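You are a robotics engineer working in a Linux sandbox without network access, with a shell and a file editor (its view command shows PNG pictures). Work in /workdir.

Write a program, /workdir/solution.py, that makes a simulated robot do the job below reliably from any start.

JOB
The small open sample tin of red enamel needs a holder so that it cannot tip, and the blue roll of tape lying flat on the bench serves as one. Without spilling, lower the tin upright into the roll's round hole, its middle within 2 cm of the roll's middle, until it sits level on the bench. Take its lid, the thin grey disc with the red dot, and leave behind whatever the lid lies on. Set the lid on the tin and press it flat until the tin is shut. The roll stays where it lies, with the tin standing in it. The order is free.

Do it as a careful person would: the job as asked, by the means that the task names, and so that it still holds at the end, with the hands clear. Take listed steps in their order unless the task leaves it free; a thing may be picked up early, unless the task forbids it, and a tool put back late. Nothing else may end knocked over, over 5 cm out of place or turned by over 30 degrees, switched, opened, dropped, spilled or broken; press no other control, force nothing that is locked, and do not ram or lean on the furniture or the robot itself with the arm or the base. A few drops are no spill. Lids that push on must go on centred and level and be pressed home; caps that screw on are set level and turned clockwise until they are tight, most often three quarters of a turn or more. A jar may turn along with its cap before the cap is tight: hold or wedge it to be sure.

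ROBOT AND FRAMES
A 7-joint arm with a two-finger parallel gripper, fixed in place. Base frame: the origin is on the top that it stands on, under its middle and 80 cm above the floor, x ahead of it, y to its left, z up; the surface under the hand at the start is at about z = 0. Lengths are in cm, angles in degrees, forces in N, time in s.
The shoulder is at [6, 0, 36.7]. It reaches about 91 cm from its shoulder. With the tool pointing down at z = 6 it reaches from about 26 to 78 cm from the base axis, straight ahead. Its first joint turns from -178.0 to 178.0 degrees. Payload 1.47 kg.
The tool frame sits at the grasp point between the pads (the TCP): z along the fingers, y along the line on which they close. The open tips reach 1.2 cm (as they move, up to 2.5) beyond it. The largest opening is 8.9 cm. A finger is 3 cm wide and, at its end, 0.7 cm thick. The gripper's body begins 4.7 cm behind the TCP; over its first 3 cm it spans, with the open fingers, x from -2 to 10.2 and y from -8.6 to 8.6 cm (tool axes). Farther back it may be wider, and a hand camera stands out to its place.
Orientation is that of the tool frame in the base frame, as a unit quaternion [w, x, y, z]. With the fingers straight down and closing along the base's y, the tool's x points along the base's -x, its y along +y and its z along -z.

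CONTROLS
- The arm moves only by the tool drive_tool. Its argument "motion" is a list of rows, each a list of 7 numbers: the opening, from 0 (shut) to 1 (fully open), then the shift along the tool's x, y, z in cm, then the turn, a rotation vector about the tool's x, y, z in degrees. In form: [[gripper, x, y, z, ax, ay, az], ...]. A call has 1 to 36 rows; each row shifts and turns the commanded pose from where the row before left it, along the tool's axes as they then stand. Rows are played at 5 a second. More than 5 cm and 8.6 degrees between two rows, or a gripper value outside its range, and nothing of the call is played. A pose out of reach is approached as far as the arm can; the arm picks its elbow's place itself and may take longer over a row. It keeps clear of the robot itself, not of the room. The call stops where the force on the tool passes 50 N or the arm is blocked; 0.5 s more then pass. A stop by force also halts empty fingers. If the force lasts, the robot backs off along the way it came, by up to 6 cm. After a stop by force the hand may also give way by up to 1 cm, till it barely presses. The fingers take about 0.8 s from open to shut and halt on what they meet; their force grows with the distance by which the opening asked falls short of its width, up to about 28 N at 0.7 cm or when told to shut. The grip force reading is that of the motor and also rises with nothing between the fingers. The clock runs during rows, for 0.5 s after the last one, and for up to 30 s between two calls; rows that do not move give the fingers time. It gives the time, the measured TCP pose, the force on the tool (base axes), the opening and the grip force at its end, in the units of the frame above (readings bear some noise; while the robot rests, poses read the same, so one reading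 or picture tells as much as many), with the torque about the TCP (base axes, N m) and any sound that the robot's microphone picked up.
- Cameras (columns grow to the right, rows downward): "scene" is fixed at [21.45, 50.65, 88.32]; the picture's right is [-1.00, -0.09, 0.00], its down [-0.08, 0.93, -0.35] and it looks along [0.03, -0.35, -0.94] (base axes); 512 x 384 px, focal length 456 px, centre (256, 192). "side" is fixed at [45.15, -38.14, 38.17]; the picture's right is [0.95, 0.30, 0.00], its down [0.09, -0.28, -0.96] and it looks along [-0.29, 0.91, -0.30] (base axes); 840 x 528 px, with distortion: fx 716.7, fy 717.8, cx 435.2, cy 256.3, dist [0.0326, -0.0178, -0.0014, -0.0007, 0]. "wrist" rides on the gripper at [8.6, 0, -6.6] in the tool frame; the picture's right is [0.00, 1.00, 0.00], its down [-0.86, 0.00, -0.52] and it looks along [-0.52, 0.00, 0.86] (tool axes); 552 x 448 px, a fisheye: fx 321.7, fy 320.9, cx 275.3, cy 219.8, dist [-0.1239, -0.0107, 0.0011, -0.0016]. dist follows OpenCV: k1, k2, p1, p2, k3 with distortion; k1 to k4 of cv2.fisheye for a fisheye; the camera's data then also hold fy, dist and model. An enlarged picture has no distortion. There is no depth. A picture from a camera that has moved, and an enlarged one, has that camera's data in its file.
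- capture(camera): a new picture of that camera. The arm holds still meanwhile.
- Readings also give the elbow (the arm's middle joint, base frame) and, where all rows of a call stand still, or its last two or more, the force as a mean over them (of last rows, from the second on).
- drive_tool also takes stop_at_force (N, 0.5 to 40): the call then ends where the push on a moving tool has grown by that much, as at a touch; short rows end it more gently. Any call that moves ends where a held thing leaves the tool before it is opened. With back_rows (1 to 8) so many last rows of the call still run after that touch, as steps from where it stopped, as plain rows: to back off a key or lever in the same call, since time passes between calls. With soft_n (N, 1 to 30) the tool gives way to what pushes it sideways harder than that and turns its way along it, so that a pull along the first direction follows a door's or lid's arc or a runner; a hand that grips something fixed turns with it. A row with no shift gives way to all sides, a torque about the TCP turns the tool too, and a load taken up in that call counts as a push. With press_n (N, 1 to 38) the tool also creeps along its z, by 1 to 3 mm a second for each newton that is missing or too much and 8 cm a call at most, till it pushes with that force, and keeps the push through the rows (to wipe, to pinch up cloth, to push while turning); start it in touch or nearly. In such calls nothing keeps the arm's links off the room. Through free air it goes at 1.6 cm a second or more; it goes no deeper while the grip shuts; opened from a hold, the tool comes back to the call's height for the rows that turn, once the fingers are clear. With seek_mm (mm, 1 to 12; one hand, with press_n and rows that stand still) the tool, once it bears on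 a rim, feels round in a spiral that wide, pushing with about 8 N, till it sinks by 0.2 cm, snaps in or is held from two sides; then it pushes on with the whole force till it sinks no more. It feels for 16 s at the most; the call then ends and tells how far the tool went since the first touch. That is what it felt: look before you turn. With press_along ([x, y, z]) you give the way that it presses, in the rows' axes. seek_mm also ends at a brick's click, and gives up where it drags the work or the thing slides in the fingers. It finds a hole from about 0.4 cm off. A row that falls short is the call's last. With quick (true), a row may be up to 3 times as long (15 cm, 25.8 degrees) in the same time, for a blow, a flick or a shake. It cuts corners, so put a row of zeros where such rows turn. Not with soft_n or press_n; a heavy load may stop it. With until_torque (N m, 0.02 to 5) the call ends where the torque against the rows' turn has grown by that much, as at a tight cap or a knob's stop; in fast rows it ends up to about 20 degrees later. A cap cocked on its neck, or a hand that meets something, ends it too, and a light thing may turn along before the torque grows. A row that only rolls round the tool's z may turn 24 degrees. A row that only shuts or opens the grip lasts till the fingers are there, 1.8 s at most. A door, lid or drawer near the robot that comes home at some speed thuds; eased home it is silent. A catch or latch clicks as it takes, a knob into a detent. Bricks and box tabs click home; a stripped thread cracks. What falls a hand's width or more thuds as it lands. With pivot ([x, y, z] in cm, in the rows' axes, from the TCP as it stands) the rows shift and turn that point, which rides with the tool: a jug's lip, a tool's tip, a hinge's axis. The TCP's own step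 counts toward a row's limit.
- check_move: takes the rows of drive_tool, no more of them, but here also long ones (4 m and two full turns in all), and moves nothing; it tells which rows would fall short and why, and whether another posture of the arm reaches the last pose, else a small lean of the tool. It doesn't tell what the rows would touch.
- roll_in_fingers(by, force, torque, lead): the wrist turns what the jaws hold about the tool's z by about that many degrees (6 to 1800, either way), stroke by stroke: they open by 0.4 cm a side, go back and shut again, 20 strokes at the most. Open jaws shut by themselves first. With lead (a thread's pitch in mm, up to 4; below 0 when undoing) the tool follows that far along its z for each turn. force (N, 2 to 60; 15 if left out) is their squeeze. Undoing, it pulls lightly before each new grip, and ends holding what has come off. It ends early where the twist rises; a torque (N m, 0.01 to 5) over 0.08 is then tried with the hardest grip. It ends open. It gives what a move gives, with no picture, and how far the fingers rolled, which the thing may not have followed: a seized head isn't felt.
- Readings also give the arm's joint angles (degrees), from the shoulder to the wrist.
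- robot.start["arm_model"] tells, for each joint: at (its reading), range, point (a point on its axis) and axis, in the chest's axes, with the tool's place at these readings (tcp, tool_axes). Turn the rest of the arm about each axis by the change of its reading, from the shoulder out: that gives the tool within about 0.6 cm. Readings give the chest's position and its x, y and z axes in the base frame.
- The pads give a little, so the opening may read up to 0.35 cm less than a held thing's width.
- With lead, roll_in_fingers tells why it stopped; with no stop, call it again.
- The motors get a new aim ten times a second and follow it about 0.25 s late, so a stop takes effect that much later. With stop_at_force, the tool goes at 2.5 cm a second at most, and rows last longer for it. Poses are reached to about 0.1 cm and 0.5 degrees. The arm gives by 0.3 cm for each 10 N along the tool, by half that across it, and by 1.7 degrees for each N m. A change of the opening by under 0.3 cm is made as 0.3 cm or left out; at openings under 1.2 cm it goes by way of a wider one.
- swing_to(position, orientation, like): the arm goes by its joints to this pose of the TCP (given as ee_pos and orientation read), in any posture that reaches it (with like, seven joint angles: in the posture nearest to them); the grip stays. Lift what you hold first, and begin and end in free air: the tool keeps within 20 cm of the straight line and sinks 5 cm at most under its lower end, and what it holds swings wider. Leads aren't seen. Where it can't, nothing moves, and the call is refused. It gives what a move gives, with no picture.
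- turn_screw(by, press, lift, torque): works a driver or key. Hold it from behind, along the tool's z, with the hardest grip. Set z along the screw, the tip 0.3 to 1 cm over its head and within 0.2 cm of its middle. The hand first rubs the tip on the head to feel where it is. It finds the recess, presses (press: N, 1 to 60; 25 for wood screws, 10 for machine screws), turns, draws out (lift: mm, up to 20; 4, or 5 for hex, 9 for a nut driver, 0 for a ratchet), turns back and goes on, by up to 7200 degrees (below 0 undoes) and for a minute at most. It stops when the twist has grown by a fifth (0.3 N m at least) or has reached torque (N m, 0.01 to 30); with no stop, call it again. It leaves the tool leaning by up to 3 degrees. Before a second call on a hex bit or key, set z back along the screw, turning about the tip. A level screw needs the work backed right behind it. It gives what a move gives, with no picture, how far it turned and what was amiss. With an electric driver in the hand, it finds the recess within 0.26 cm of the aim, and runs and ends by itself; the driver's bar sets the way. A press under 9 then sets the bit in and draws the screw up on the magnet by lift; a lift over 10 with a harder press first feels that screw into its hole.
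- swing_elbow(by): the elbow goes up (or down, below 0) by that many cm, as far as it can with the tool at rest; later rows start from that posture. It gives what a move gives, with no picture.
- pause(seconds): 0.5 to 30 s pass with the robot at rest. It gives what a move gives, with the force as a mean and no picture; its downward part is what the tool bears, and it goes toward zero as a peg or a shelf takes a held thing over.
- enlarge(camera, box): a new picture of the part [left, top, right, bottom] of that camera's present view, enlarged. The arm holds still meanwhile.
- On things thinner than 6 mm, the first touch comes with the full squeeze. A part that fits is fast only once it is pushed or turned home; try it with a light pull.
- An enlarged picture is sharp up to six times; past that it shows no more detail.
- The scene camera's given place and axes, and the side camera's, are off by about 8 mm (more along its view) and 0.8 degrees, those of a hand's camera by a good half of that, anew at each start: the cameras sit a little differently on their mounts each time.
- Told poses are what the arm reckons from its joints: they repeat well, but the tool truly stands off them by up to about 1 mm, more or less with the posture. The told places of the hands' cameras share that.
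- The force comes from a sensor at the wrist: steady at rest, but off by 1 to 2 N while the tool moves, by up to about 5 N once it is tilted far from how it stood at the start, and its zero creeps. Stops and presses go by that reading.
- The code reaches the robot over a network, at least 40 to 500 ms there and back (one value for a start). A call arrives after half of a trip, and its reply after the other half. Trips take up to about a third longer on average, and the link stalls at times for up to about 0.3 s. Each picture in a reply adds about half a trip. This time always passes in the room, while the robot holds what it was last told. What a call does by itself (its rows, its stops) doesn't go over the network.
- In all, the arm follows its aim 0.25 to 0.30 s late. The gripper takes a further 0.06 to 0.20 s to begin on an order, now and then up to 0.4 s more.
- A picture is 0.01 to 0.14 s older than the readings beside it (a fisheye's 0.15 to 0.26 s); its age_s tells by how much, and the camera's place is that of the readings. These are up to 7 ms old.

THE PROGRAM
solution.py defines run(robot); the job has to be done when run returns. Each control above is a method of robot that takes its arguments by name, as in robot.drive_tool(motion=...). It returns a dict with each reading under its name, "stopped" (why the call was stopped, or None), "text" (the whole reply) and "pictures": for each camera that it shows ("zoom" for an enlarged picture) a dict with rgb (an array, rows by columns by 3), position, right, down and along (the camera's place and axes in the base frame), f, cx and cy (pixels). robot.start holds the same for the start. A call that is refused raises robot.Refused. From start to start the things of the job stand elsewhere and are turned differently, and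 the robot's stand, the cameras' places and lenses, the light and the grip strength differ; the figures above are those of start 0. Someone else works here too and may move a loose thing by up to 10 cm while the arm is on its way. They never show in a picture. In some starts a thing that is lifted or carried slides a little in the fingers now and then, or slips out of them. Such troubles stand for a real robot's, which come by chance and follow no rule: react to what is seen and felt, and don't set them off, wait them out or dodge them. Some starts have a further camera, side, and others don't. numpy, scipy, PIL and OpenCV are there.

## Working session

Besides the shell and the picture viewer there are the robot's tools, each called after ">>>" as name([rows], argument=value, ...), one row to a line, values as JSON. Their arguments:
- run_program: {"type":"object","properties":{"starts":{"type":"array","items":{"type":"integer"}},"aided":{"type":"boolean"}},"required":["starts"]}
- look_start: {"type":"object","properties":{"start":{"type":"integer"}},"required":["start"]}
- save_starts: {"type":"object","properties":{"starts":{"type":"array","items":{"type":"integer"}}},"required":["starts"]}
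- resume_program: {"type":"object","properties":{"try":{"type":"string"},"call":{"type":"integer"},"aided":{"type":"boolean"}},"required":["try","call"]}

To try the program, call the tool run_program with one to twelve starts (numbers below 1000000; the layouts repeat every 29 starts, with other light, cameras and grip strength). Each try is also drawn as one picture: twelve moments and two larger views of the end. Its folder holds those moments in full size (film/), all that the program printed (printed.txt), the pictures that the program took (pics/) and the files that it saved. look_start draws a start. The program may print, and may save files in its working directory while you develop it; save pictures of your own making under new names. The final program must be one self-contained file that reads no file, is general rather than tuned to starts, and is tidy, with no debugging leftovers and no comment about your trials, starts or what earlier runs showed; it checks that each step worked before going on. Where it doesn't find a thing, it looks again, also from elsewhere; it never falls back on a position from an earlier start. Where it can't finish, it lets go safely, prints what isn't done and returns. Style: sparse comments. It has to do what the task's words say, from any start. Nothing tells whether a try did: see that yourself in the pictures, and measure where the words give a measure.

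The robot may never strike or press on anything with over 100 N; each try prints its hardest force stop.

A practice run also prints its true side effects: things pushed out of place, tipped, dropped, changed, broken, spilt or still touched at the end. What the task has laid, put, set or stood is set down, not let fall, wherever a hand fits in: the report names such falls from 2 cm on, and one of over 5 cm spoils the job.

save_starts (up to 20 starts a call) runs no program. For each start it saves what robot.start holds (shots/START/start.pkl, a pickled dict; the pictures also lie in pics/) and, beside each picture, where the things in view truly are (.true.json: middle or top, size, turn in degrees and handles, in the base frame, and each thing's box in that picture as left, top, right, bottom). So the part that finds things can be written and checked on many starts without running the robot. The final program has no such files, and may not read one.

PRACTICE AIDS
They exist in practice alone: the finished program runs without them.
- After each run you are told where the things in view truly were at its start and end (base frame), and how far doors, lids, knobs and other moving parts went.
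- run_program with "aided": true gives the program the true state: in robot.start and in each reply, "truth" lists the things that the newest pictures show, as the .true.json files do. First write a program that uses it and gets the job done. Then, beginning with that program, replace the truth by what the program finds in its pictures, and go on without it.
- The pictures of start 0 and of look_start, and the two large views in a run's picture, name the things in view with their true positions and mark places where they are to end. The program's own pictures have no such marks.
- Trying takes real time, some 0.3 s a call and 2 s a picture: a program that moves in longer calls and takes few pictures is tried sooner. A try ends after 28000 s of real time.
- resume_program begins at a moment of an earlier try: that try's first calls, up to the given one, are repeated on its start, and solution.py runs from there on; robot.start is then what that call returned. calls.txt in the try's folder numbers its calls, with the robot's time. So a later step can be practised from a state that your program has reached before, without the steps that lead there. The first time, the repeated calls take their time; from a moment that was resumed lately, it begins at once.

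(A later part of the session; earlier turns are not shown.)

```bash
cd /workdir && cat dev/z_debug.py dev/z_layout.py dev/inj_drop.py dev/summ.py; ls runs/014_start91 runs/014_start94; head -c 9000 runs/014_start91/trace.txt | tail -c 5000
```

```text
import pickle, traceback, time, sys
np.set_printoptions(precision=3, suppress=True, linewidth=200)
_KNOWN = ['stopped', 'text', 't', 'ee_pos', 'orientation', 'force', 'wrist_torque', 'gripper_width', 'grip_force', 'joint angles', 'elbow', "joints allow a turn about the tool's z of", 'chest position', 'chest axes', 'truth', 'pictures', 'mean force']
class _Spy:
    def __init__(s, robot):
        s._r = robot; s.start = robot.start; s.Refused = robot.Refused; s.n = 0; s.log = []; s.truth = {}; s.lines = []; s.noted = 0
    def __getattr__(s, name):
        def call(**kw):
            f = sys._getframe(1); stack = []
            while f and len(stack) < 9:
                stack.append(f.f_code.co_name); f = f.f_back
            r = getattr(s._r, name)(**kw); s.n += 1
            s.log.append((s.n, name, kw, {k: ({c: {a: b for a, b in p.items() if a != "rgb"} for c, p in v.items()} if k == "pictures" else v) for k, v in r.items()}))
            where = "<".join(x for x in stack if x not in ("play", "run", "_run0", "work", "<module>", "_w", "_run_code", "<genexpr>", "shut_tin", "house_tin") and not x.startswith("_"))
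            if "ee_pos" in r:
                extra = {k: v for k, v in r.items() if k not in _KNOWN and not k.startswith("stopped")}
                s.lines.append(" ".join(map(str, (s.n, where, r["t"], r["ee_pos"], "F", r["force"], "w", r["gripper_width"], r["grip_force"], (r["stopped"] or "")[:50], extra or "", "|", r["wrist_torque"], r["joint angles"]))))
                if (extra and extra != {"heard": "snap"}) or (r["stopped"] and "as much as was asked" not in r["stopped"]): s.noted += 1; s.noted < 4 and print("   #", s.n, where, r["t"], (r["stopped"] or "")[:70], str(extra)[:100])
            else:
                s.lines.append(f"{s.n} {where} {name} {kw}")
            for t in r.get("truth", []):
                if t["name"] in ("lid", "small enamel tin", "masking tape", "kitchen timer"):
                    v = (t["centre"], t.get("tilt"))
                    if s.truth.get(t["name"]) != v:
                        s.truth[t["name"]] = v; s.lines.append(f"      TRUE {t['name']} {v}")
            return r
        return call
def _fmt(x):
    if isinstance(x, Circle): return f"C({np.round(x.centre, 2)} n{np.round(x.normal[:2], 3)} {len(x.pixels)})"
    if isinstance(x, tuple): return "(" + " ".join(map(_fmt, x)) + ")"
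    if isinstance(x, (float, np.ndarray)): return str(np.round(x, 3))
    return str(x)
_SPY = []
def _say(*w): _SPY[0].lines.append("   >> " + " ".join(map(_fmt, w)))
def _watch(cls, name, extra=lambda self: ""):
    f = getattr(cls, name)
    def _w(self, *a, **k):
        r = f(self, *a, **k); _say(name, *[x for x in a if isinstance(x, str)], r, extra(self)); return r
    setattr(cls, name, _w)
_watch(Eyes, "measure"); _watch(Eyes, "calibrate", lambda s: s.fix); _watch(Eyes, "follow")
_watch(Job, "in_hand", lambda s: s.dot_in_hand); _watch(Job, "look_closer"); _watch(Job, "set_down"); _watch(Job, "aim_at_tin"); _watch(Job, "aim_at_roll")
_fm = fit_mount
def fit_mount(*a):
    r = _fm(*a); _say("fit_mount", a[1], r); return r
_run0 = run
_HOOKS = []
def run(robot):
    spy = _Spy(robot); _SPY[:] = [spy]
    try:
        for h in _HOOKS: h(spy)
        _run0(spy)
    except Exception:
        print(traceback.format_exc())
    finally:
        open("trace.txt", "w").write("\n".join(spy.lines) + "\n")
        pickle.dump(spy.log, open("log.pkl", "wb"))


_TINS = [[38.7,17.7],[31.8,30.7],[67.7,12.6],[62.9,13.3],[42.6,25.3],[47.4,32.2],[69.1,12.7],[64.2,-24.0],[71.3,12.3],[44.2,4.9],[59.8,10.3],[51.7,19.6],[72.4,14.3],[50.6,27.4],[56.1,24.7],[63.4,19.9],[36.6,-32.9],[67.6,18.8],[43.8,21.0],[52.4,1.2],[49.2,1.2],[29.3,28.5],[59.4,-28.1],[63.7,15.3],[57.1,-18.6],[55.9,24.5],[46.2,3.3],[28.7,-35.1],[44.3,9.3]]
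_L = [None]
def _layout(spy):
    t = [t for t in spy.start["truth"] if t["name"] == "small enamel tin"][0]["centre"]
    _L[0] = int(np.argmin([flat(t, p) for p in _TINS]))
_HOOKS.append(_layout)
def _true(name):
    return _SPY[0].truth.get(name)


_D = {0: 6.3, 1: 7.8, 2: 7.0, 3: 6.4, 4: 5.9, 5: 8.5, 6: 6.2, 7: 6.4, 8: 0.9, 9: 1.1, 10: 0.7, 11: 0.4,
      12: 8.9, 13: 8.2, 14: 7.4, 15: 6.7, 16: 0.8, 17: 6.1, 18: 5.8, 19: 7.2, 20: 3.0, 21: 1.4, 22: 7.4, 23: 0.9, 24: 6.2, 25: 0.55, 26: 6.9, 27: 6.5, 28: 4.8}
_carry = Job.carry_tin
_done = []
def _carry_drop(self, goal, heading):
    roll = self.known["roll"]
    if _done or flat(goal, roll) > 0.1:
        return _carry(self, goal, heading)
    _done.append(1)
    d = _D[_L[0]]
    if not _carry(self, roll + d * unit(at(self.arm.p - roll, 0)), heading):
        return False
    spy = _SPY[0]
    spy.drive_tool(motion=[[7.45 / FULL_OPENING] + [0] * 6] * 6)
    spy.capture(camera="wrist")
    print("INJECT loose at", d, "off-axis", round(wrap(2 * (direction(roll - self.origin[0]) + 90 - heading)) / 2), "lies", _true("small enamel tin"), "roll", _true("masking tape"))
    self.arm.play([np.zeros(6)] * 4)
    return False
Job.carry_tin = _carry_drop
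import sys,glob,re,ast,numpy as np
for d in sorted(glob.glob('runs/'+sys.argv[1]+'_start*'),key=lambda x:int(x.split('start')[-1])):
    try: L=open(d+'/trace.txt').read().split('\n')
    except Exception: continue
    pos={}; moves=[]; last=''; hands=[]; notes=[]; fmax=0
    for l in L:
        m=re.match(r'\s+TRUE (.*) \((\[.*\]), (.*)\)',l)
        if m:
            n,p=m[1],np.array(ast.literal_eval(m[2]))
            if n in pos and np.linalg.norm(p-pos[n])>0.6 and not any(k in last for k in('take_','carry','hold_at','set_down','level','lower_tin')): moves.append((n,pos[n].tolist(),p.tolist(),last.split()[0]))
            pos[n]=p
        elif re.match(r'\d',l):
            last=l
            m=re.search(r'F (\[.*?\])',l)
            if m and 'press_lid' not in l: fmax=max(fmax,np.linalg.norm(ast.literal_eval(m[1])))
            if "snap" in l: notes.append('snap@%.0f'%ast.literal_eval(m[1])[2])
        elif '>> in_hand' in l: hands.append(float(re.findall(r'-?\d+\.\d*',l)[-1]))
        elif '>> set_down' in l: notes.append(l.split()[2][0])
        elif '>> fit_mount' in l: notes.append('fit%.3f'%float(re.findall(r'-?\d+\.\d*',l)[-1]))
        elif '>> aim_at' in l and 'None' in l: notes.append(l.split()[1]+'-None')
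        elif '>> measure' in l and 'None' in l: notes.append('no-'+l.split()[2])
    print(d.split('/')[1],moves or '',' '.join(notes),'F%.1f'%fmax,'| hand',' '.join('%.1f'%h for h in hands))
runs/014_start91:
calls.txt
film
film.png
log.pkl
pics
printed.txt
solution.py
trace.txt

runs/014_start94:
calls.txt
film
film.png
log.pkl
pics
printed.txt
solution.py
trace.txt
 382]}
   >> measure lid C([22.63 48.09  6.54] n[0.011 0.008] 180) 
   >> in_hand C([22.63 48.09  6.54] n[0.011 0.008] 180) [0.049 0.004 1.315]
29 move<take_lid 45.7 [22.58, 48.06, 8.62] F [0.3, 0.0, 0.0] w 7.07 19.1   | [0.01, 0.05, 0.0] [49.4, 33.1, 21.2, 118.6, -22.0, 32.1, 15.3]
      TRUE lid ([22.6, 48.1, 7.2], 0)
30 move<rise<hold_at<aim_at_tin<seat_lid 48.2 [22.59, 48.08, 12.32] F [0.3, 0.0, 0.1] w 7.07 18.5   | [-0.01, 0.05, 0.0] [47.4, 28.2, 23.9, 119.0, -18.9, 36.4, 13.2]
      TRUE lid ([22.6, 48.1, 10.9], 0)
31 move<hold_at<aim_at_tin<seat_lid 53.0 [38.4, 22.37, 12.29] F [0.1, 0.2, 0.1] w 7.07 18.6   | [-0.03, 0.02, 0.0] [20.6, 10.2, 13.3, 144.9, -5.4, 25.3, 3.6]
      TRUE lid ([38.4, 22.4, 10.8], 0)
32 capture<follow<aim_at_tin<seat_lid capture {'camera': 'wrist'}
   >> follow tin True 
33 enlarge<measure<aim_at_tin<seat_lid enlarge {'camera': 'wrist', 'box': [162, 16, 382, 235]}
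   >> measure tin C([42.54 25.26  6.75] n[0. 0.] 180) 
34 move<hold_at<aim_at_tin<seat_lid 55.6 [42.25, 25.02, 10.87] F [0.0, -0.1, 0.3] w 7.07 18.1   | [0.01, 0.01, 0.0] [22.1, 19.0, 11.7, 135.0, -8.4, 26.6, 5.8]
      TRUE lid ([42.3, 25.0, 9.4], 0)
35 enlarge<measure<aim_at_tin<seat_lid enlarge {'camera': 'wrist', 'box': [168, 135, 377, 344]}
   >> measure tin C([42.53 25.27  6.75] n[0. 0.] 51) 
   >> aim_at_tin [42.537 25.265  6.75 ] 
36 enlarge<measure<in_hand<level<set_down<seat_lid enlarge {'camera': 'wrist', 'box': [189, 216, 357, 383]}
   >> measure lid C([42.27 25.03  9.55] n[ 0.015 -0.002] 180) 
   >> in_hand C([42.27 25.03  9.55] n[ 0.001 -0.002] 180) [0.018 0.004 1.322]
37 move<settle<set_down<seat_lid 57.4 [42.5, 25.19, 9.91] F [0.3, -0.1, 0.4] w 7.07 18.7   | [0.01, 0.05, 0.0] [22.6, 21.0, 11.1, 134.3, -9.2, 25.4, 6.4]
      TRUE lid ([42.5, 25.2, 8.4], 0)
38 move<settle<set_down<seat_lid 58.7 [42.51, 25.19, 9.91] F [0.3, 0.0, 0.4] w 7.07 18.8   | [0.0, 0.05, 0.0] [22.6, 21.0, 11.1, 134.2, -9.2, 25.4, 6.4]
39 move<settle<set_down<seat_lid 59.9 [42.56, 25.32, 9.77] F [0.4, 0.2, 0.3] w 7.07 19.2   | [-0.02, 0.06, 0.0] [22.7, 21.3, 11.1, 133.9, -9.3, 25.4, 6.5]
      TRUE lid ([42.6, 25.3, 8.3], 0)
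40 move<set_down<seat_lid 62.3 [42.57, 25.34, 8.96] F [0.1, -0.2, 1.0] w 7.07 18.3 stopped in row 9: the force on the tool changed by  | [-0.03, 0.01, -0.01] [23.1, 22.7, 10.6, 133.8, -9.9, 24.2, 7.0]
      TRUE lid ([42.6, 25.4, 7.5], 0)
41 enlarge<measure<in_hand<set_down<seat_lid enlarge {'camera': 'wrist', 'box': [189, 217, 357, 384]}
   >> measure lid C([42.56 25.29  7.6 ] n[ 0.014 -0.002] 180) 
   >> in_hand C([42.56 25.29  7.6 ] n[ 0.001 -0.001] 180) [-0.038  0.03   1.364]
   >> set_down True 
42 jaws<let_go<seat_lid 63.9 [42.57, 25.34, 8.96] F [0.1, 0.1, 0.5] w 7.64 0.1   | [-0.01, 0.03, 0.0] [23.1, 22.7, 10.6, 133.8, -9.9, 24.2, 7.0]
      TRUE lid ([42.6, 25.3, 7.5], 0)
43 jaws<let_go<seat_lid 65.2 [42.57, 25.34, 8.95] F [0.2, 0.1, 0.5] w 8.83 0.0   | [-0.02, 0.03, 0.0] [23.1, 22.7, 10.6, 133.8, -9.9, 24.2, 7.0]
44 move<seat_lid 67.4 [42.51, 25.32, 12.51] F [0.3, 0.1, 0.3] w 8.83 0.1   | [-0.02, 0.05, 0.0] [21.8, 17.0, 12.4, 134.2, -7.3, 29.4, 5.1]
45 enlarge<measure<seat_lid enlarge {'camera': 'wrist', 'box': [207, 177, 342, 312]}
   >> measure lid C([42.58 25.31  7.59] n[0.008 0.003] 180) 
46 move<press_lid 68.8 [42.55, 25.21, 12.58] F [0.2, 0.1, 0.3] w 8.83 0.1   | [-0.01, 0.04, 0.0] [21.6, 16.8, 12.4, 134.3, -7.2, 29.5, 5.0]
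47 jaws<press_lid 70.7 [42.55, 25.21, 12.57] F [0.2, 0.2, 0.2] w 0.0 18.9   | [-0.03, 0.03, 0.0] [21.6, 16.8, 12.4, 134.3, -7.3, 29.5, 5.0]
48 move<settle<press_lid 72.2 [42.55, 25.24, 10.92] F [0.4, 0.0, 0.5] w 0.0 18.6   | [-0.01, 0.06, 0.0] [22.2, 19.4, 11.7, 134.2, -8.5, 27.0, 5.9]
49 move<settle<press_lid 73.4 [42.55, 25.24, 10.92] F [0.2, 0.0, 0.5] w 0.0 19.3   | [0.0, 0.04, 0.0] [22.2, 19.4, 11.7, 134.2, -8.5, 27.1, 5.9]
50 move<settle<press_lid 74.6 [42.63, 25.37, 11.03] F [0.0, 0.1, 0.2] w 0.0 18.7   | [-0.01, 0.0, 0.0] [22.3, 19.4, 11.7, 133.9, -8.5, 27.3, 6.0]
51 move<press_lid 76.9 [42.63, 25.35, 10.05] F [0.1, 0.1, 0.8] w 0.0 18.7 stopped in row 8: the force on the tool changed by  | [-0.02, 0.04, 0.0] [22.6, 21.0, 11.2, 133.8, -9.2, 25.9, 6.4]
52 shove<press_lid 77.7 [42.65, 25.38, 10.02] F [-1.9, -1.3, 6.9] w 0.0 18.5   | [-0.06, 0.09, 0.0] [22.6, 21.1, 11.2, 133.7, -9.2, 25.9, 6.5]
      TRUE lid ([42.6, 25.4, 7.4], 0)
53 shove<press_lid 78.6 [42.66, 25.39, 10.0] F [-3.3, -2.7, 13.5] w 0.0 19.1   | [-0.11, 0.11, 0.0] [22.7, 21.1, 11.1, 133.8, -9.3, 25.8, 6.6]
54 shove<press_lid 79.4 [42.67, 25.39, 9.99] F [-3.5, -3.4, 17.3] w 0.0 19.3   | [-0.12, 0.14, 0.0] [22.8, 21.1, 11.1, 133.8, -9.4, 25.6, 6.7]
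55 shove<press_lid 80.3 [42.65, 25.34, 9.91] F [-6.2, -4.0, 22.6] w 0.0 19.1  {'heard': 'snap'} | [-0.16, 0.23, -0.01] [22.7, 21.3, 11.1, 133.8, -9.4, 25.5, 6.6]
      TRUE small enamel tin ([42.6, 25.4, 3.6], 0)
      TRUE lid ([42.6, 25.4, 7.3], 0)
56 shove<press_lid 81.2 [42.66, 25.35, 9.9] F [-6.5, -4.5, 28.4] w 0.0 19.0   | [-0.21, 0.28, 0.0] [22.7, 21.2, 11.1,
```

```bash
cd /workdir && cat runs/014_start91/printed.txt | head -20; awk '/^6[5-9] |^[7-9][0-9] |^10[0-5] /{p=1} /^106 /{p=0} p' runs/014_start91/trace.txt | cut -c1-170
```

```text
INJECT loose at 5.9 off-axis -1 lies ([30.8, 29.7, 6.0], 11) roll ([25.3, 32.7, 1.3], 0)
Beginning the step again: the tin slipped out of the fingers.
Beginning the step again: the lid could not be measured.
Beginning the step again: the lid could not be measured.
Beginning the step again: the lid could not be measured.
Beginning the step again: the lid could not be measured.
Beginning the step again: the lid could not be measured.
Beginning the step again: the lid could not be measured.
Beginning the step again: the lid could not be measured.
Beginning the step again: the lid could not be measured.
Beginning the step again: the lid could not be measured.
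Beginning the step again: the lid could not be measured.
Beginning the step again: the lid could not be measured.
Beginning the step again: the lid could not be measured.
Beginning the step again: the lid could not be measured.
Beginning the step again: the lid could not be measured.
Beginning the step again: the lid could not be measured.
Beginning the step again: the lid could not be measured.
Beginning the step again: the lid could not be measured.
Beginning the step again: the lid could not be measured.
65 enlarge<measure<study enlarge {'camera': 'wrist', 'box': [180, 14, 346, 180]}
   >> measure roll C([25.9  32.26  2.53] n[0. 0.] 180) 
66 move<rise<travel<study 93.4 [23.63, 27.52, 18.54] F [0.2, 0.0, 0.1] w 8.88 0.1   | [0.01, 0.05, 0.0] [33.5, -13.6, 25.2, 156.4, 9.7, 36.6, -7.1]
67 move<travel<study 96.0 [39.32, 23.0, 18.58] F [0.1, 0.2, 0.3] w 8.88 0.0   | [-0.03, 0.02, 0.01] [19.2, 1.5, 15.4, 141.3, -0.4, 37.2, 0.2]
68 capture<follow<study capture {'camera': 'wrist'}
   >> follow lid True 
69 enlarge<measure<study enlarge {'camera': 'wrist', 'box': [222, 78, 325, 181]}
   >> measure lid C([42.61 25.3   7.53] n[ 0.006 -0.003] 180) 
70 move<travel<take_tin 99.0 [42.57, 25.27, 11.13] F [0.2, 0.3, 0.4] w 8.88 0.0   | [-0.04, 0.04, 0.0] [17.9, 19.5, 15.8, 134.0, -11.6, 27.7, -26.8]
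71 enlarge<measure<look_closer<take_tin enlarge {'camera': 'wrist', 'box': [201, 190, 346, 335]}
   >> measure lid C([42.61 25.36  7.49] n[0.004 0.007] 180) 
   >> look_closer ([42.596 25.32   7.442] [0. 0. 1.]) 
72 move<settle<take_tin 100.6 [42.63, 25.29, 10.11] F [0.1, 0.2, 0.4] w 8.88 0.1   | [-0.02, 0.03, 0.01] [18.4, 21.2, 15.1, 133.8, -12.6, 26.2, -26.0]
73 move<take_tin 103.7 [42.61, 25.27, 5.51] F [0.2, 0.1, 0.5] w 8.88 0.0   | [-0.01, 0.04, 0.0] [21.2, 28.8, 11.4, 132.5, -16.6, 19.9, -22.9]
74 jaws<grip<take_tin 104.9 [42.6, 25.27, 5.51] F [0.1, 0.0, 0.4] w 7.59 0.1   | [0.0, 0.02, 0.01] [21.2, 28.9, 11.4, 132.5, -16.7, 19.9, -22.9]
75 jaws<grip<take_tin 106.8 [42.6, 25.27, 5.51] F [0.1, 0.3, 0.6] w 7.13 25.2   | [-0.01, 0.02, 0.0] [21.2, 28.8, 11.4, 132.5, -16.6, 19.9, -22.9]
76 enlarge<measure<in_hand<grip<take_tin enlarge {'camera': 'wrist', 'box': [170, 272, 373, 448]}
   >> measure lid C([42.65 25.35  7.42] n[0.008 0.015] 180) 
   >> in_hand C([42.65 25.35  7.42] n[0.008 0.015] 180) [ 0.093  0.022 -1.906]
77 move<rise<take_tin 109.6 [42.57, 25.27, 9.12] F [0.1, 0.1, -2.3] w 7.13 24.9   | [-0.01, 0.03, -0.01] [18.8, 22.8, 14.5, 133.7, -13.7, 24.8, -25.2]
      TRUE small enamel tin ([42.6, 25.4, 7.1], 0)
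      TRUE lid ([42.6, 25.4, 10.9], 0)
78 enlarge<measure<in_hand<carry_tin<aim_at_roll enlarge {'camera': 'wrist', 'box': [171, 271, 375, 448]}
   >> measure lid C([42.61 25.36 11.01] n[0.007 0.015] 180) 
   >> in_hand C([42.61 25.36 11.01] n[-0.001  0.   ] 180) [ 0.095  0.012 -1.89 ]
79 move<hold_at<carry_tin<aim_at_roll<lower_tin 113.6 [35.27, 28.21, 9.14] F [0.5, 0.1, -2.0] w 7.13 25.2   | [-0.02, 0.08, 0.0] [25.9, 18.1, 16.1, 141.7, -14.1, 21.5, -1
      TRUE small enamel tin ([35.3, 28.3, 7.2], 0)
      TRUE lid ([35.3, 28.3, 11.0], 0)
80 enlarge<measure<in_hand<carry_tin<aim_at_roll enlarge {'camera': 'wrist', 'box': [170, 270, 374, 448]}
   >> measure lid C([35.3  28.3  11.04] n[0.007 0.015] 180) 
   >> in_hand C([35.3  28.3  11.04] n[-0.001  0.   ] 180) [ 0.09  -0.    -1.896]
81 move<hold_at<carry_tin<aim_at_roll<lower_tin 116.1 [31.28, 29.78, 9.13] F [0.4, 0.0, -2.3] w 7.13 24.9   | [0.01, 0.07, 0.0] [30.1, 16.3, 17.3, 144.9, -14.5, 20.2, -8.
      TRUE small enamel tin ([31.3, 29.9, 7.2], 0)
      TRUE lid ([31.3, 29.9, 10.9], 0)
82 aim_at_roll<lower_tin 117.9 [31.31, 29.77, 9.13] F [0.9, 0.1, 0.5] w 7.53 0.4   | [-0.02, 0.06, 0.0] [30.1, 16.3, 17.3, 144.9, -14.5, 20.2, -8.0]
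      TRUE small enamel tin ([30.8, 29.7, 6.0], 11)
      TRUE lid ([31.4, 29.3, 9.7], 11)
      TRUE masking tape ([25.3, 32.7, 1.3], 0)
83 aim_at_roll<lower_tin capture {'camera': 'wrist'}
84 aim_at_roll<lower_tin 120.1 [31.31, 29.78, 9.17] F [0.0, 0.2, 2.1] w 7.45 24.4   | [-0.01, 0.12, 0.01] [29.9, 16.2, 17.5, 144.8, -14.2, 20.4, -8.3]
      TRUE masking tape ([25.3, 32.7, 1.3], 1)
85 aim_at_roll<lower_tin 121.6 [31.31, 29.78, 9.17] F [0.2, 0.2, 2.1] w 7.45 25.0   | [-0.01, 0.11, 0.0] [29.9, 16.2, 17.5, 144.9, -14.3, 20.3, -8.2]
      TRUE masking tape ([25.3, 32.7, 1.3], 0)
86 jaws<let_go<let_go_safely 123.0 [31.31, 29.77, 9.17] F [0.7, -0.1, 0.4] w 7.99 0.4   | [-0.02, 0.05, -0.01] [29.9, 16.2, 17.5, 144.9, -14.3, 20.3, -8.2]
      TRUE small enamel tin ([30.9, 29.6, 5.9], 13)
      TRUE lid ([31.6, 29.1, 9.6], 13)
87 jaws<let_go<let_go_safely 124.5 [31.32, 29.77, 9.16] F [0.6, -0.1, 0.2] w 8.88 0.0   | [-0.01, 0.06, 0.0] [29.9, 16.3, 17.5, 144.9, -14.3, 20.3, -8.2]
      TRUE small enamel tin ([31.1, 29.4, 5.8], 16)
      TRUE lid ([32.0, 28.9, 9.5], 16)
88 move<rise<let_go_safely 125.9 [31.23, 29.8, 13.04] F [0.3, 0.1, 0.2] w 8.88 0.1   | [-0.01, 0.06, 0.0] [27.2, 8.8, 21.7, 145.4, -7.4, 26.8, -13.2]
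      TRUE small enamel tin ([35.6, 26.6, 3.6], 90)
      TRUE lid ([38.8, 24.6, 3.6], 90)
89 move<rise<travel<study 127.4 [31.28, 29.87, 17.09] F [0.2, 0.0, 0.2] w 8.88 0.0   | [0.01, 0.05, 0.0] [26.3, 1.6, 23.4, 144.5, -1.3, 34.1, -17.6]
90 move<travel<study 129.6 [23.83, 28.77, 17.07] F [0.4, -0.1, 0.3] w 8.88 0.1   | [0.02, 0.07, 0.0] [31.3, -8.6, 28.0, 155.0, 7.1, 32.8, -5.5]
91 capture<follow<study capture {'camera': 'wrist'}
   >> follow roll True 
92 enlarge<measure<study enlarge {'camera': 'wrist', 'box': [178, 31, 342, 194]}
   >> measure roll C([25.23 32.65  2.53] n[0. 0.] 180) 
93 move<rise<travel<study 131.2 [23.84, 28.81, 18.51] F [0.1, 0.1, 0.1] w 8.88 0.1   | [-0.01, 0.03, 0.0] [31.9, -11.3, 27.5, 154.3, 8.6, 36.1, -6.6]
94 move<travel<study 132.7 [28.74, 26.64, 18.51] F [0.1, 0.0, 0.3] w 8.88 0.1   | [0.0, 0.03, -0.01] [26.4, -8.7, 23.9, 152.1, 5.7, 36.0, -4.6]
95 capture<follow<study capture {'camera': 'wrist'}
   >> follow lid True 
96 move<travel<study 134.4 [30.67, 20.99, 17.06] F [0.2, 0.2, 0.2] w 8.88 0.2   | [-0.03, 0.04, 0.0] [22.1, -10.9, 19.5, 157.7, 6.4, 32.9, -4.7]
97 capture<follow<study capture {'camera': 'wrist'}
   >> follow lid True 
98 enlarge<measure<study enlarge {'camera': 'wrist', 'box': [189, 56, 281, 148]}
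   >> measure lid None 
99 move<travel<study 137.4 [29.92, 23.28, 17.03] F [0.3, -0.2, 0.3] w 8.88 0.1   | [0.03, 0.05, -0.01] [27.2, -8.9, 17.7, 156.0, 5.0, 32.6, -33.7]
100 capture<follow<study capture {'camera': 'wrist'}
   >> follow lid True 
101 enlarge<measure<study enlarge {'camera': 'wrist', 'box': [281, 89, 373, 181]}
   >> measure lid None 
102 move<travel<study 141.3 [31.27, 21.42, 17.06] F [0.2, 0.0, 0.0] w 8.88 0.1   | [0.0, 0.04, 0.0] [19.0, -9.7, 22.3, 156.5, 7.2, 32.6, 24.5]
103 capture<follow<study capture {'camera': 'wrist'}
   >> follow lid True 
104 enlarge<measure<study enlarge {'camera': 'wrist', 'box': [155, 98, 247, 190]}
   >> measure lid None 
105 move<travel<study 146.0 [28.74, 24.46, 17.04] F [0.3, -0.3, 0.2] w 8.88 0.1   | [0.05, 0.05, 0.0] [32.1, -8.7, 15.7, 155.9, 4.0, 32.7, -63.1]
```

```bash
cd /workdir && cat runs/014_start94/printed.txt | head -30; awk '/^7[0-9] |^[8-9][0-9] |^10[0-5] /{p=1} /^106 /{p=0} p' runs/014_start94/trace.txt | cut -c1-170
```

```text
Beginning the step again: the tin has slid to the fingertips.
INJECT loose at 6.4 off-axis -34 lies ([75.6, -16.0, 4.8], 28) roll ([83.5, -16.7, 5.6], 90)
Beginning the step again: the tin leans in the fingers.
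Beginning the step again: the tin slipped out of the fingers.
Traceback (most recent call last):
  File "solution.py", line 986, in run
    _run0(spy)
    ~~~~~^^^^^
  File "solution.py", line 919, in run
    job.work()
    ~~~~~~~~^^
  File "solution.py", line 905, in work
    self.house_tin()
    ~~~~~~~~~~~~~~^^
  File "solution.py", line 875, in house_tin
    eyes.study("roll", least=0.3)
    ~~~~~~~~~~^^^^^^^^^^^^^^^^^^^
  File "solution.py", line 538, in study
    del self.known[kind]
        ~~~~~~~~~~^^^^^^
KeyError: 'roll'

70 move<settle<take_tin 132.5 [64.26, -23.99, 10.04] F [-0.5, -0.4, 0.1] w 8.87 0.0   | [0.05, -0.05, 0.03] [-18.3, 40.4, -4.0, 106.6, -9.9, 15.1, 25.5]
71 move<settle<take_tin 134.2 [64.18, -24.04, 9.93] F [-0.5, -0.4, 0.0] w 8.87 0.1   | [0.05, -0.06, 0.03] [-18.5, 40.5, -4.0, 106.6, -9.9, 14.9, 25.4]
72 move<take_tin 137.7 [64.25, -24.1, 5.39] F [-0.4, -0.4, 0.1] w 8.87 0.0   | [0.05, -0.05, 0.03] [-17.9, 47.0, -4.8, 104.4, -9.8, 10.6, 26.1]
73 jaws<grip<take_tin 139.6 [64.24, -24.09, 5.41] F [-0.5, -0.4, 0.1] w 7.6 0.0   | [0.05, -0.06, 0.03] [-17.9, 47.0, -4.8, 104.5, -9.8, 10.6, 26.1]
74 jaws<grip<take_tin 141.9 [64.26, -24.07, 5.42] F [0.1, 0.1, 0.5] w 7.16 20.6   | [0.05, -0.07, 0.03] [-17.9, 47.0, -4.8, 104.5, -9.8, 10.6, 26.1]
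75 enlarge<measure<in_hand<grip<take_tin enlarge {'camera': 'wrist', 'box': [184, 237, 403, 448]}
   >> measure lid C([ 64.21 -24.12   7.41] n[ 0.013 -0.01 ] 180) 
   >> in_hand C([ 64.21 -24.12   7.41] n[ 0.013 -0.01 ] 180) [ 0.631  0.068 -1.884]
76 move<rise<take_tin 145.8 [64.22, -24.14, 9.01] F [-0.6, -0.3, -2.5] w 7.16 20.1   | [0.03, -0.07, 0.02] [-18.2, 41.9, -4.3, 106.2, -9.5, 14.1, 25.3]
      TRUE small enamel tin ([64.2, -24.1, 7.1], 0)
      TRUE lid ([64.2, -24.1, 10.9], 0)
77 enlarge<measure<in_hand<carry_tin<aim_at_roll enlarge {'camera': 'wrist', 'box': [185, 235, 405, 448]}
   >> measure lid C([ 64.17 -24.13  11.01] n[ 0.012 -0.008] 180) 
   >> in_hand C([ 64.17 -24.13  11.01] n[-0.     0.001] 180) [ 0.608  0.024 -1.908]
78 move<hold_at<carry_tin<aim_at_roll<lower_tin 149.1 [66.52, -22.86, 9.04] F [-0.1, -0.2, 0.3] w 7.27 0.1 stopped in row 2: the force on the tool changed by  | [0.04, 0.
      TRUE small enamel tin ([66.6, -22.9, 3.6], 0)
      TRUE lid ([66.6, -22.9, 7.3], 0)
79 move<hold_at<carry_tin<aim_at_roll<lower_tin 150.9 [66.42, -22.91, 9.09] F [1.0, -1.2, 2.7] w 7.04 20.9   | [0.08, -0.08, 0.01] [-17.8, 43.9, -3.0, 102.1, -9.7, 15.7, 
      TRUE small enamel tin ([66.5, -23.0, 3.6], 0)
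      TRUE lid ([66.5, -23.0, 7.3], 0)
   >> aim_at_roll None 
80 enlarge<measure<in_hand<carry_tin<aim_at_roll enlarge {'camera': 'wrist', 'box': [184, 237, 403, 448]}
   >> measure lid None 
81 enlarge<measure<in_hand<carry_tin<aim_at_roll enlarge {'camera': 'wrist', 'box': [203, 222, 380, 399]}
   >> measure lid C([ 66.48 -23.     7.44] n[ 0.007 -0.005] 180) 
   >> in_hand C([ 66.48 -23.     7.44] n[-0.007  0.004] 180) [-0.447  0.048  1.589]
82 enlarge<measure<in_hand<let_go_safely enlarge {'camera': 'wrist', 'box': [209, 212, 373, 376]}
   >> measure lid C([ 66.48 -23.     7.45] n[ 0.008 -0.005] 180) 
   >> in_hand C([ 66.48 -23.     7.45] n[-0.005  0.004] 180) [-0.444  0.05   1.584]
83 move<let_go_safely 154.9 [66.39, -22.9, 9.09] F [0.3, -0.6, 1.6] w 7.04 21.4 stopped in row 2: the force on the tool changed by  | [0.07, -0.11, 0.0] [-17.8, 43.9, -3.
84 jaws<let_go<let_go_safely 157.0 [66.4, -22.9, 9.09] F [-0.5, -0.2, 0.3] w 7.99 0.2   | [0.03, -0.05, 0.01] [-17.8, 43.9, -3.0, 102.2, -9.7, 15.7, 23.8]
85 jaws<let_go<let_go_safely 158.7 [66.39, -22.9, 9.09] F [-0.5, -0.3, 0.3] w 8.87 0.0   | [0.05, -0.05, 0.02] [-17.8, 43.9, -3.0, 102.2, -9.7, 15.7, 23.8]
86 move<rise<let_go_safely 160.6 [66.45, -22.85, 13.01] F [-0.6, -0.3, 0.2] w 8.87 0.1   | [0.03, -0.07, 0.03] [-18.0, 38.8, -2.5, 103.2, -9.2, 19.8, 22.9]
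87 move<rise<travel<study 162.5 [66.44, -22.83, 17.0] F [-0.5, -0.2, 0.2] w 8.87 0.1   | [0.03, -0.06, 0.02] [-18.3, 34.1, -2.0, 103.4, -8.6, 24.3, 22.0]
88 move<travel<study 165.6 [77.62, -13.56, 16.95] F [-0.5, -0.2, -0.1] w 8.87 0.0   | [0.01, -0.08, 0.0] [-15.1, 56.0, 7.7, 61.7, -8.0, 52.7, 3.6]
89 capture<follow<study capture {'camera': 'wrist'}
   >> follow roll True 
90 enlarge<measure<study enlarge {'camera': 'wrist', 'box': [202, 61, 361, 220]}
   >> measure roll C([ 81.56 -14.28   2.53] n[0. 0.] 180) 
91 move<rise<travel<study 168.9 [77.7, -13.51, 18.43] F [-0.6, -0.1, 0.1] w 8.87 0.1   | [0.0, -0.08, 0.0] [-15.0, 55.0, 7.7, 60.9, -7.8, 54.5, 3.5]
92 move<travel<study 172.0 [62.86, -21.61, 18.41] F [-0.5, 0.1, -0.2] w 8.87 0.2   | [-0.02, -0.07, 0.0] [-25.1, 35.5, 5.3, 91.7, -3.8, 53.0, 2.2]
93 capture<follow<study capture {'camera': 'wrist'}
   >> follow lid True 
94 enlarge<measure<study enlarge {'camera': 'wrist', 'box': [236, 65, 340, 169]}
   >> measure lid C([ 66.44 -23.01   7.51] n[ 0.002 -0.001] 180) 
95 move<travel<take_tin 176.4 [66.54, -23.04, 11.07] F [-0.7, 0.1, 0.2] w 8.87 0.0   | [-0.01, -0.08, 0.01] [-16.0, 41.6, -4.7, 102.4, -7.3, 17.8, 23.3]
96 enlarge<measure<look_closer<take_tin enlarge {'camera': 'wrist', 'box': [218, 210, 360, 352]}
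   >> measure lid C([ 66.47 -23.01   7.46] n[ 0.006 -0.006] 180) 
   >> look_closer ([ 66.433 -22.999   7.38 ] [0. 0. 1.]) 
97 move<settle<take_tin 179.2 [66.52, -23.03, 9.99] F [-0.6, -0.4, 0.1] w 8.87 0.0   | [0.06, -0.08, 0.03] [-15.9, 43.0, -4.9, 102.1, -7.3, 16.7, 23.4]
98 move<settle<take_tin 180.8 [66.53, -23.03, 9.99] F [-0.6, -0.3, 0.1] w 8.87 0.0   | [0.06, -0.09, 0.03] [-15.9, 43.0, -4.9, 102.1, -7.3, 16.8, 23.4]
99 move<settle<take_tin 182.5 [66.4, -23.06, 10.0] F [-0.4, -0.2, 0.0] w 8.87 0.0   | [0.03, -0.04, 0.01] [-16.0, 42.8, -4.9, 102.5, -7.3, 16.6, 23.4]
100 move<take_tin 186.0 [66.39, -23.03, 5.41] F [-0.5, -0.1, -0.1] w 8.87 0.0   | [0.01, -0.06, 0.02] [-15.7, 49.2, -5.3, 100.4, -7.2, 12.3, 24.0]
101 jaws<grip<take_tin 187.7 [66.39, -23.02, 5.43] F [-0.4, 0.0, 0.0] w 7.6 0.1   | [0.0, -0.05, 0.01] [-15.7, 49.1, -5.3, 100.4, -7.2, 12.3, 24.0]
102 jaws<grip<take_tin 190.0 [66.41, -22.99, 5.44] F [0.1, 0.7, 0.4] w 7.04 21.2   | [0.0, -0.09, 0.02] [-15.6, 49.1, -5.3, 100.4, -7.2, 12.3, 24.0]
      TRUE small enamel tin ([66.4, -23.0, 3.6], 0)
      TRUE lid ([66.4, -23.0, 7.3], 0)
103 enlarge<measure<in_hand<grip<take_tin enlarge {'camera': 'wrist', 'box': [183, 234, 402, 448]}
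   >> measure lid C([ 66.41 -23.11   7.41] n[ 0.011 -0.006] 180) 
   >> in_hand C([ 66.41 -23.11   7.41] n[ 0.011 -0.006] 180) [ 0.713  0.1   -1.843]
104 move<rise<take_tin 193.9 [66.42, -23.0, 8.97] F [-0.3, -0.1, -2.4] w 7.04 21.0   | [0.02, -0.03, 0.01] [-16.7, 44.1, -4.2, 102.0, -9.0, 15.7, 24.7]
      TRUE small enamel tin ([66.4, -23.0, 6.6], 0)
      TRUE lid ([66.4, -23.0, 10.3], 0)
105 enlarge<measure<in_hand<carry_tin<aim_at_roll enlarge {'camera': 'wrist', 'box': [186, 233, 406, 448]}
      TRUE lid ([66.4, -23.0, 10.4], 0)
   >> measure lid C([ 66.41 -23.09  10.45] n[ 0.014 -0.007] 180) 
   >> in_hand C([ 66.41 -23.09  10.45] n[ 0.002 -0.001] 180) [ 0.523  0.077 -1.382]
```

```bash
cd /workdir && awk '/^106 /{p=1} /^128 /{p=0} p' runs/014_start94/trace.txt | cut -c1-200; cat dev/layouts.json | head -c 1500
```

```text
106 move<rise<hold_at<carry_tin<aim_at_roll 196.4 [66.38, -23.0, 9.5] F [-0.4, -0.1, -2.5] w 7.04 20.9   | [0.0, -0.05, 0.01] [-16.7, 43.4, -4.1, 102.3, -8.9, 16.2, 24.6]
      TRUE small enamel tin ([66.4, -23.0, 7.1], 0)
      TRUE lid ([66.4, -23.0, 10.9], 0)
107 move<hold_at<carry_tin<aim_at_roll<lower_tin 200.5 [72.84, -19.28, 9.47] F [-0.6, -0.2, -2.5] w 7.04 21.0   | [0.02, -0.08, 0.02] [-16.4, 51.0, 0.7, 87.5, -9.5, 23.2, 17.9]
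      TRUE small enamel tin ([72.8, -19.3, 7.1], 0)
      TRUE lid ([72.8, -19.3, 10.8], 0)
108 enlarge<measure<in_hand<carry_tin<aim_at_roll enlarge {'camera': 'wrist', 'box': [189, 230, 401, 441]}
      TRUE lid ([72.8, -19.3, 10.9], 0)
   >> measure lid C([ 72.84 -19.4   10.97] n[ 0.019 -0.008] 180) 
   >> in_hand C([ 72.84 -19.4   10.97] n[ 0.006 -0.004] 180) [ 0.531  0.103 -1.405]
109 move<hold_at<carry_tin<aim_at_roll<lower_tin 203.9 [76.08, -17.36, 9.44] F [-0.4, -0.3, -2.3] w 7.04 20.8   | [0.04, -0.06, 0.02] [-13.6, 56.1, 0.3, 77.9, -9.1, 27.9, 19.8]
      TRUE small enamel tin ([76.1, -17.4, 7.0], 0)
      TRUE lid ([76.1, -17.4, 10.8], 0)
110 aim_at_roll<lower_tin 206.6 [76.11, -17.35, 9.49] F [0.2, 0.3, 0.8] w 7.49 0.2   | [0.07, -0.08, -0.01] [-13.6, 56.1, 0.4, 77.8, -9.0, 27.9, 19.8]
      TRUE small enamel tin ([75.6, -16.0, 4.8], 28)
      TRUE lid ([73.8, -16.5, 8.2], 28)
      TRUE masking tape ([83.5, -16.7, 5.6], 90)
111 aim_at_roll<lower_tin capture {'camera': 'wrist'}
      TRUE lid ([73.9, -16.5, 8.2], 28)
112 aim_at_roll<lower_tin 214.1 [76.16, -17.35, 9.59] F [0.3, 0.7, 2.8] w 7.13 20.4   | [0.1, -0.11, -0.01] [-13.7, 56.0, 0.5, 77.9, -9.0, 28.0, 19.7]
      TRUE small enamel tin ([75.5, -16.1, 4.8], 27)
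      TRUE lid ([73.9, -16.7, 8.2], 27)
   >> aim_at_roll None 
113 enlarge<measure<in_hand<carry_tin<aim_at_roll enlarge {'camera': 'wrist', 'box': [190, 230, 402, 442]}
   >> measure lid None 
114 enlarge<measure<in_hand<carry_tin<aim_at_roll enlarge {'camera': 'wrist', 'box': [207, 216, 378, 388]}
   >> measure lid C([ 73.95 -16.76   8.26] n[-0.418 -0.15 ] 180) 
   >> in_hand C([ 73.95 -16.76   8.26] n[-0.429 -0.145] 180) [-2.556  0.439  0.529]
115 enlarge<measure<in_hand<let_go_safely enlarge {'camera': 'wrist', 'box': [223, 272, 375, 424]}
   >> measure lid C([ 73.95 -16.76   8.27] n[-0.418 -0.15 ] 180) 
   >> in_hand C([ 73.95 -16.76   8.27] n[-0.429 -0.145] 180) [-2.545  0.441  0.519]
116 move<rise<hold_at<let_go_safely 219.4 [76.11, -17.38, 13.17] F [-0.4, 0.0, 0.1] w 5.96 0.1   | [0.01, -0.05, 0.01] [-13.8, 51.8, 0.7, 78.9, -8.7, 31.1, 19.2]
      TRUE small enamel tin ([75.3, -16.1, 3.6], 0)
      TRUE lid ([75.3, -16.1, 7.3], 0)
117 move<rise<hold_at<let_go_safely 221.3 [76.11, -17.38, 13.17] F [-0.4, -0.1, 0.0] w 5.96 0.1   | [0.01, -0.06, 0.01] [-13.8, 51.8, 0.7, 78.9, -8.7, 31.1, 19.2]
118 jaws<let_go<let_go_safely 223.6 [76.11, -17.38, 13.16] F [-0.5, 0.0, 0.0] w 8.08 0.0   | [0.01, -0.07, 0.01] [-13.8, 51.8, 0.7, 78.9, -8.7, 31.1, 19.2]
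119 jaws<let_go<let_go_safely 225.7 [76.11, -17.38, 13.16] F [-0.4, 0.0, 0.0] w 8.87 0.1   | [0.0, -0.06, 0.01] [-13.8, 51.8, 0.7, 78.9, -8.7, 31.1, 19.2]
120 move<rise<travel<study 227.5 [76.12, -17.34, 17.05] F [-0.5, -0.2, -0.1] w 8.87 0.0   | [0.02, -0.07, 0.02] [-13.8, 47.8, 1.0, 79.1, -8.2, 34.9, 18.6]
121 move<travel<study 230.3 [77.73, -13.59, 17.04] F [-0.6, -0.1, 0.0] w 8.87 0.0   | [0.0, -0.1, 0.0] [-14.9, 56.3, 7.3, 60.9, -7.5, 53.2, 3.1]
122 capture<follow<study capture {'camera': 'wrist'}
123 capture<follow<study capture {'camera': 'scene'}
   >> follow roll False 
124 capture<place<study capture {'camera': 'scene'}
125 capture<place<study capture {'camera': 'wrist'}
126 move<rise<place<study 235.5 [77.77, -13.63, 20.07] F [-0.7, -0.3, -0.3] w 8.87 0.1   | [0.04, -0.1, 0.0] [-14.9, 54.3, 7.4, 59.4, -7.2, 56.7, 2.9]
127 move<place<study 238.4 [77.25, -13.53, 32.04] F [-0.6, -0.1, -0.3] w 8.87 0.0   | [0.01, -0.1, 0.0] [-14.1, 50.2, 7.4, 46.9, -6.1, 73.2, 2.0]
{"0": [[38.7, 17.7, 3.6], null, [22.6, 48.1, 6.4]], "1": [[31.8, 30.7, 3.6], [50.7, 34.0, 1.3], [22.6, 48.1, 6.4]], "2": [[67.7, 12.6, 3.6], [37.2, 24.7, 1.3], null], "3": [[62.9, 13.3, 3.6], [43.5, 22.4, 1.3], [22.6, 48.1, 6.4]], "4": [[42.6, 25.3, 3.6], [25.9, 32.3, 1.3], [22.6, 48.1, 6.4]], "5": [[47.4, 32.2, 3.6], [31.9, 24.3, 1.3], [22.6, 41.0, 6.4]], "6": [[69.1, 12.7, 3.6], [31.6, 40.5, 1.3], [22.6, 48.1, 6.4]], "7": [[64.2, -24.0, 3.6], null, null], "8": [[71.3, 12.3, 3.6], [44.0, 24.9, 1.3], [22.6, 48.1, 6.4]], "9": [[44.2, 4.9, 3.6], [24.3, 54.2, 1.3], [19.1, 44.5, 6.4]], "10": [[59.8, 10.3, 3.6], [41.8, 17.2, 1.3], [26.2, 44.5, 6.4]], "11": [[51.7, 19.6, 3.6], [38.1, 33.2, 1.3], [22.6, 48.1, 6.4]], "12": [[72.4, 14.3, 3.6], [32.6, 24.1, 1.3], [22.6, 48.1, 6.4]], "13": [[50.6, 27.4, 3.6], [38.7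, 22.1, 1.3], [22.6, 48.1, 6.4]], "14": [[56.1, 24.7, 3.6], [30.3, 23.0, 1.3], [26.2, 44.5, 6.4]], "15": [[63.4, 19.9, 3.6], [39.1, 24.3, 1.3], [22.6, 48.1, 6.4]], "16": [[36.6, -32.9, 3.6], [73.9, -14.5, 1.3], null], "17": [[67.6, 18.8, 3.6], [43.0, 19.9, 1.3], [26.2, 44.5, 6.4]], "18": [[43.8, 21.0, 3.6], [27.9, 39.3, 1.3], [22.6, 48.1, 6.4]], "19": [[52.4, 1.2, 3.6], null, null], "20": [[49.2, 1.2, 3.6], [48.0, 18.7, 1.3], null], "21": [[29.3, 28.5, 3.6], [38.3, 43.4, 1.3], [22.6, 48.1, 6.4]], "22": [[59.4, -28.1, 3.6], null, null], "23": [[63.7, 15.3, 3.6], [54.8, 24.1, 1.3], [22.6, 48.1, 6.4]], "24": [[57.1, -18.6, 3.6], null, null], "25": [[55.9, 24.5, 3.6], [34.2, 27.9,
```

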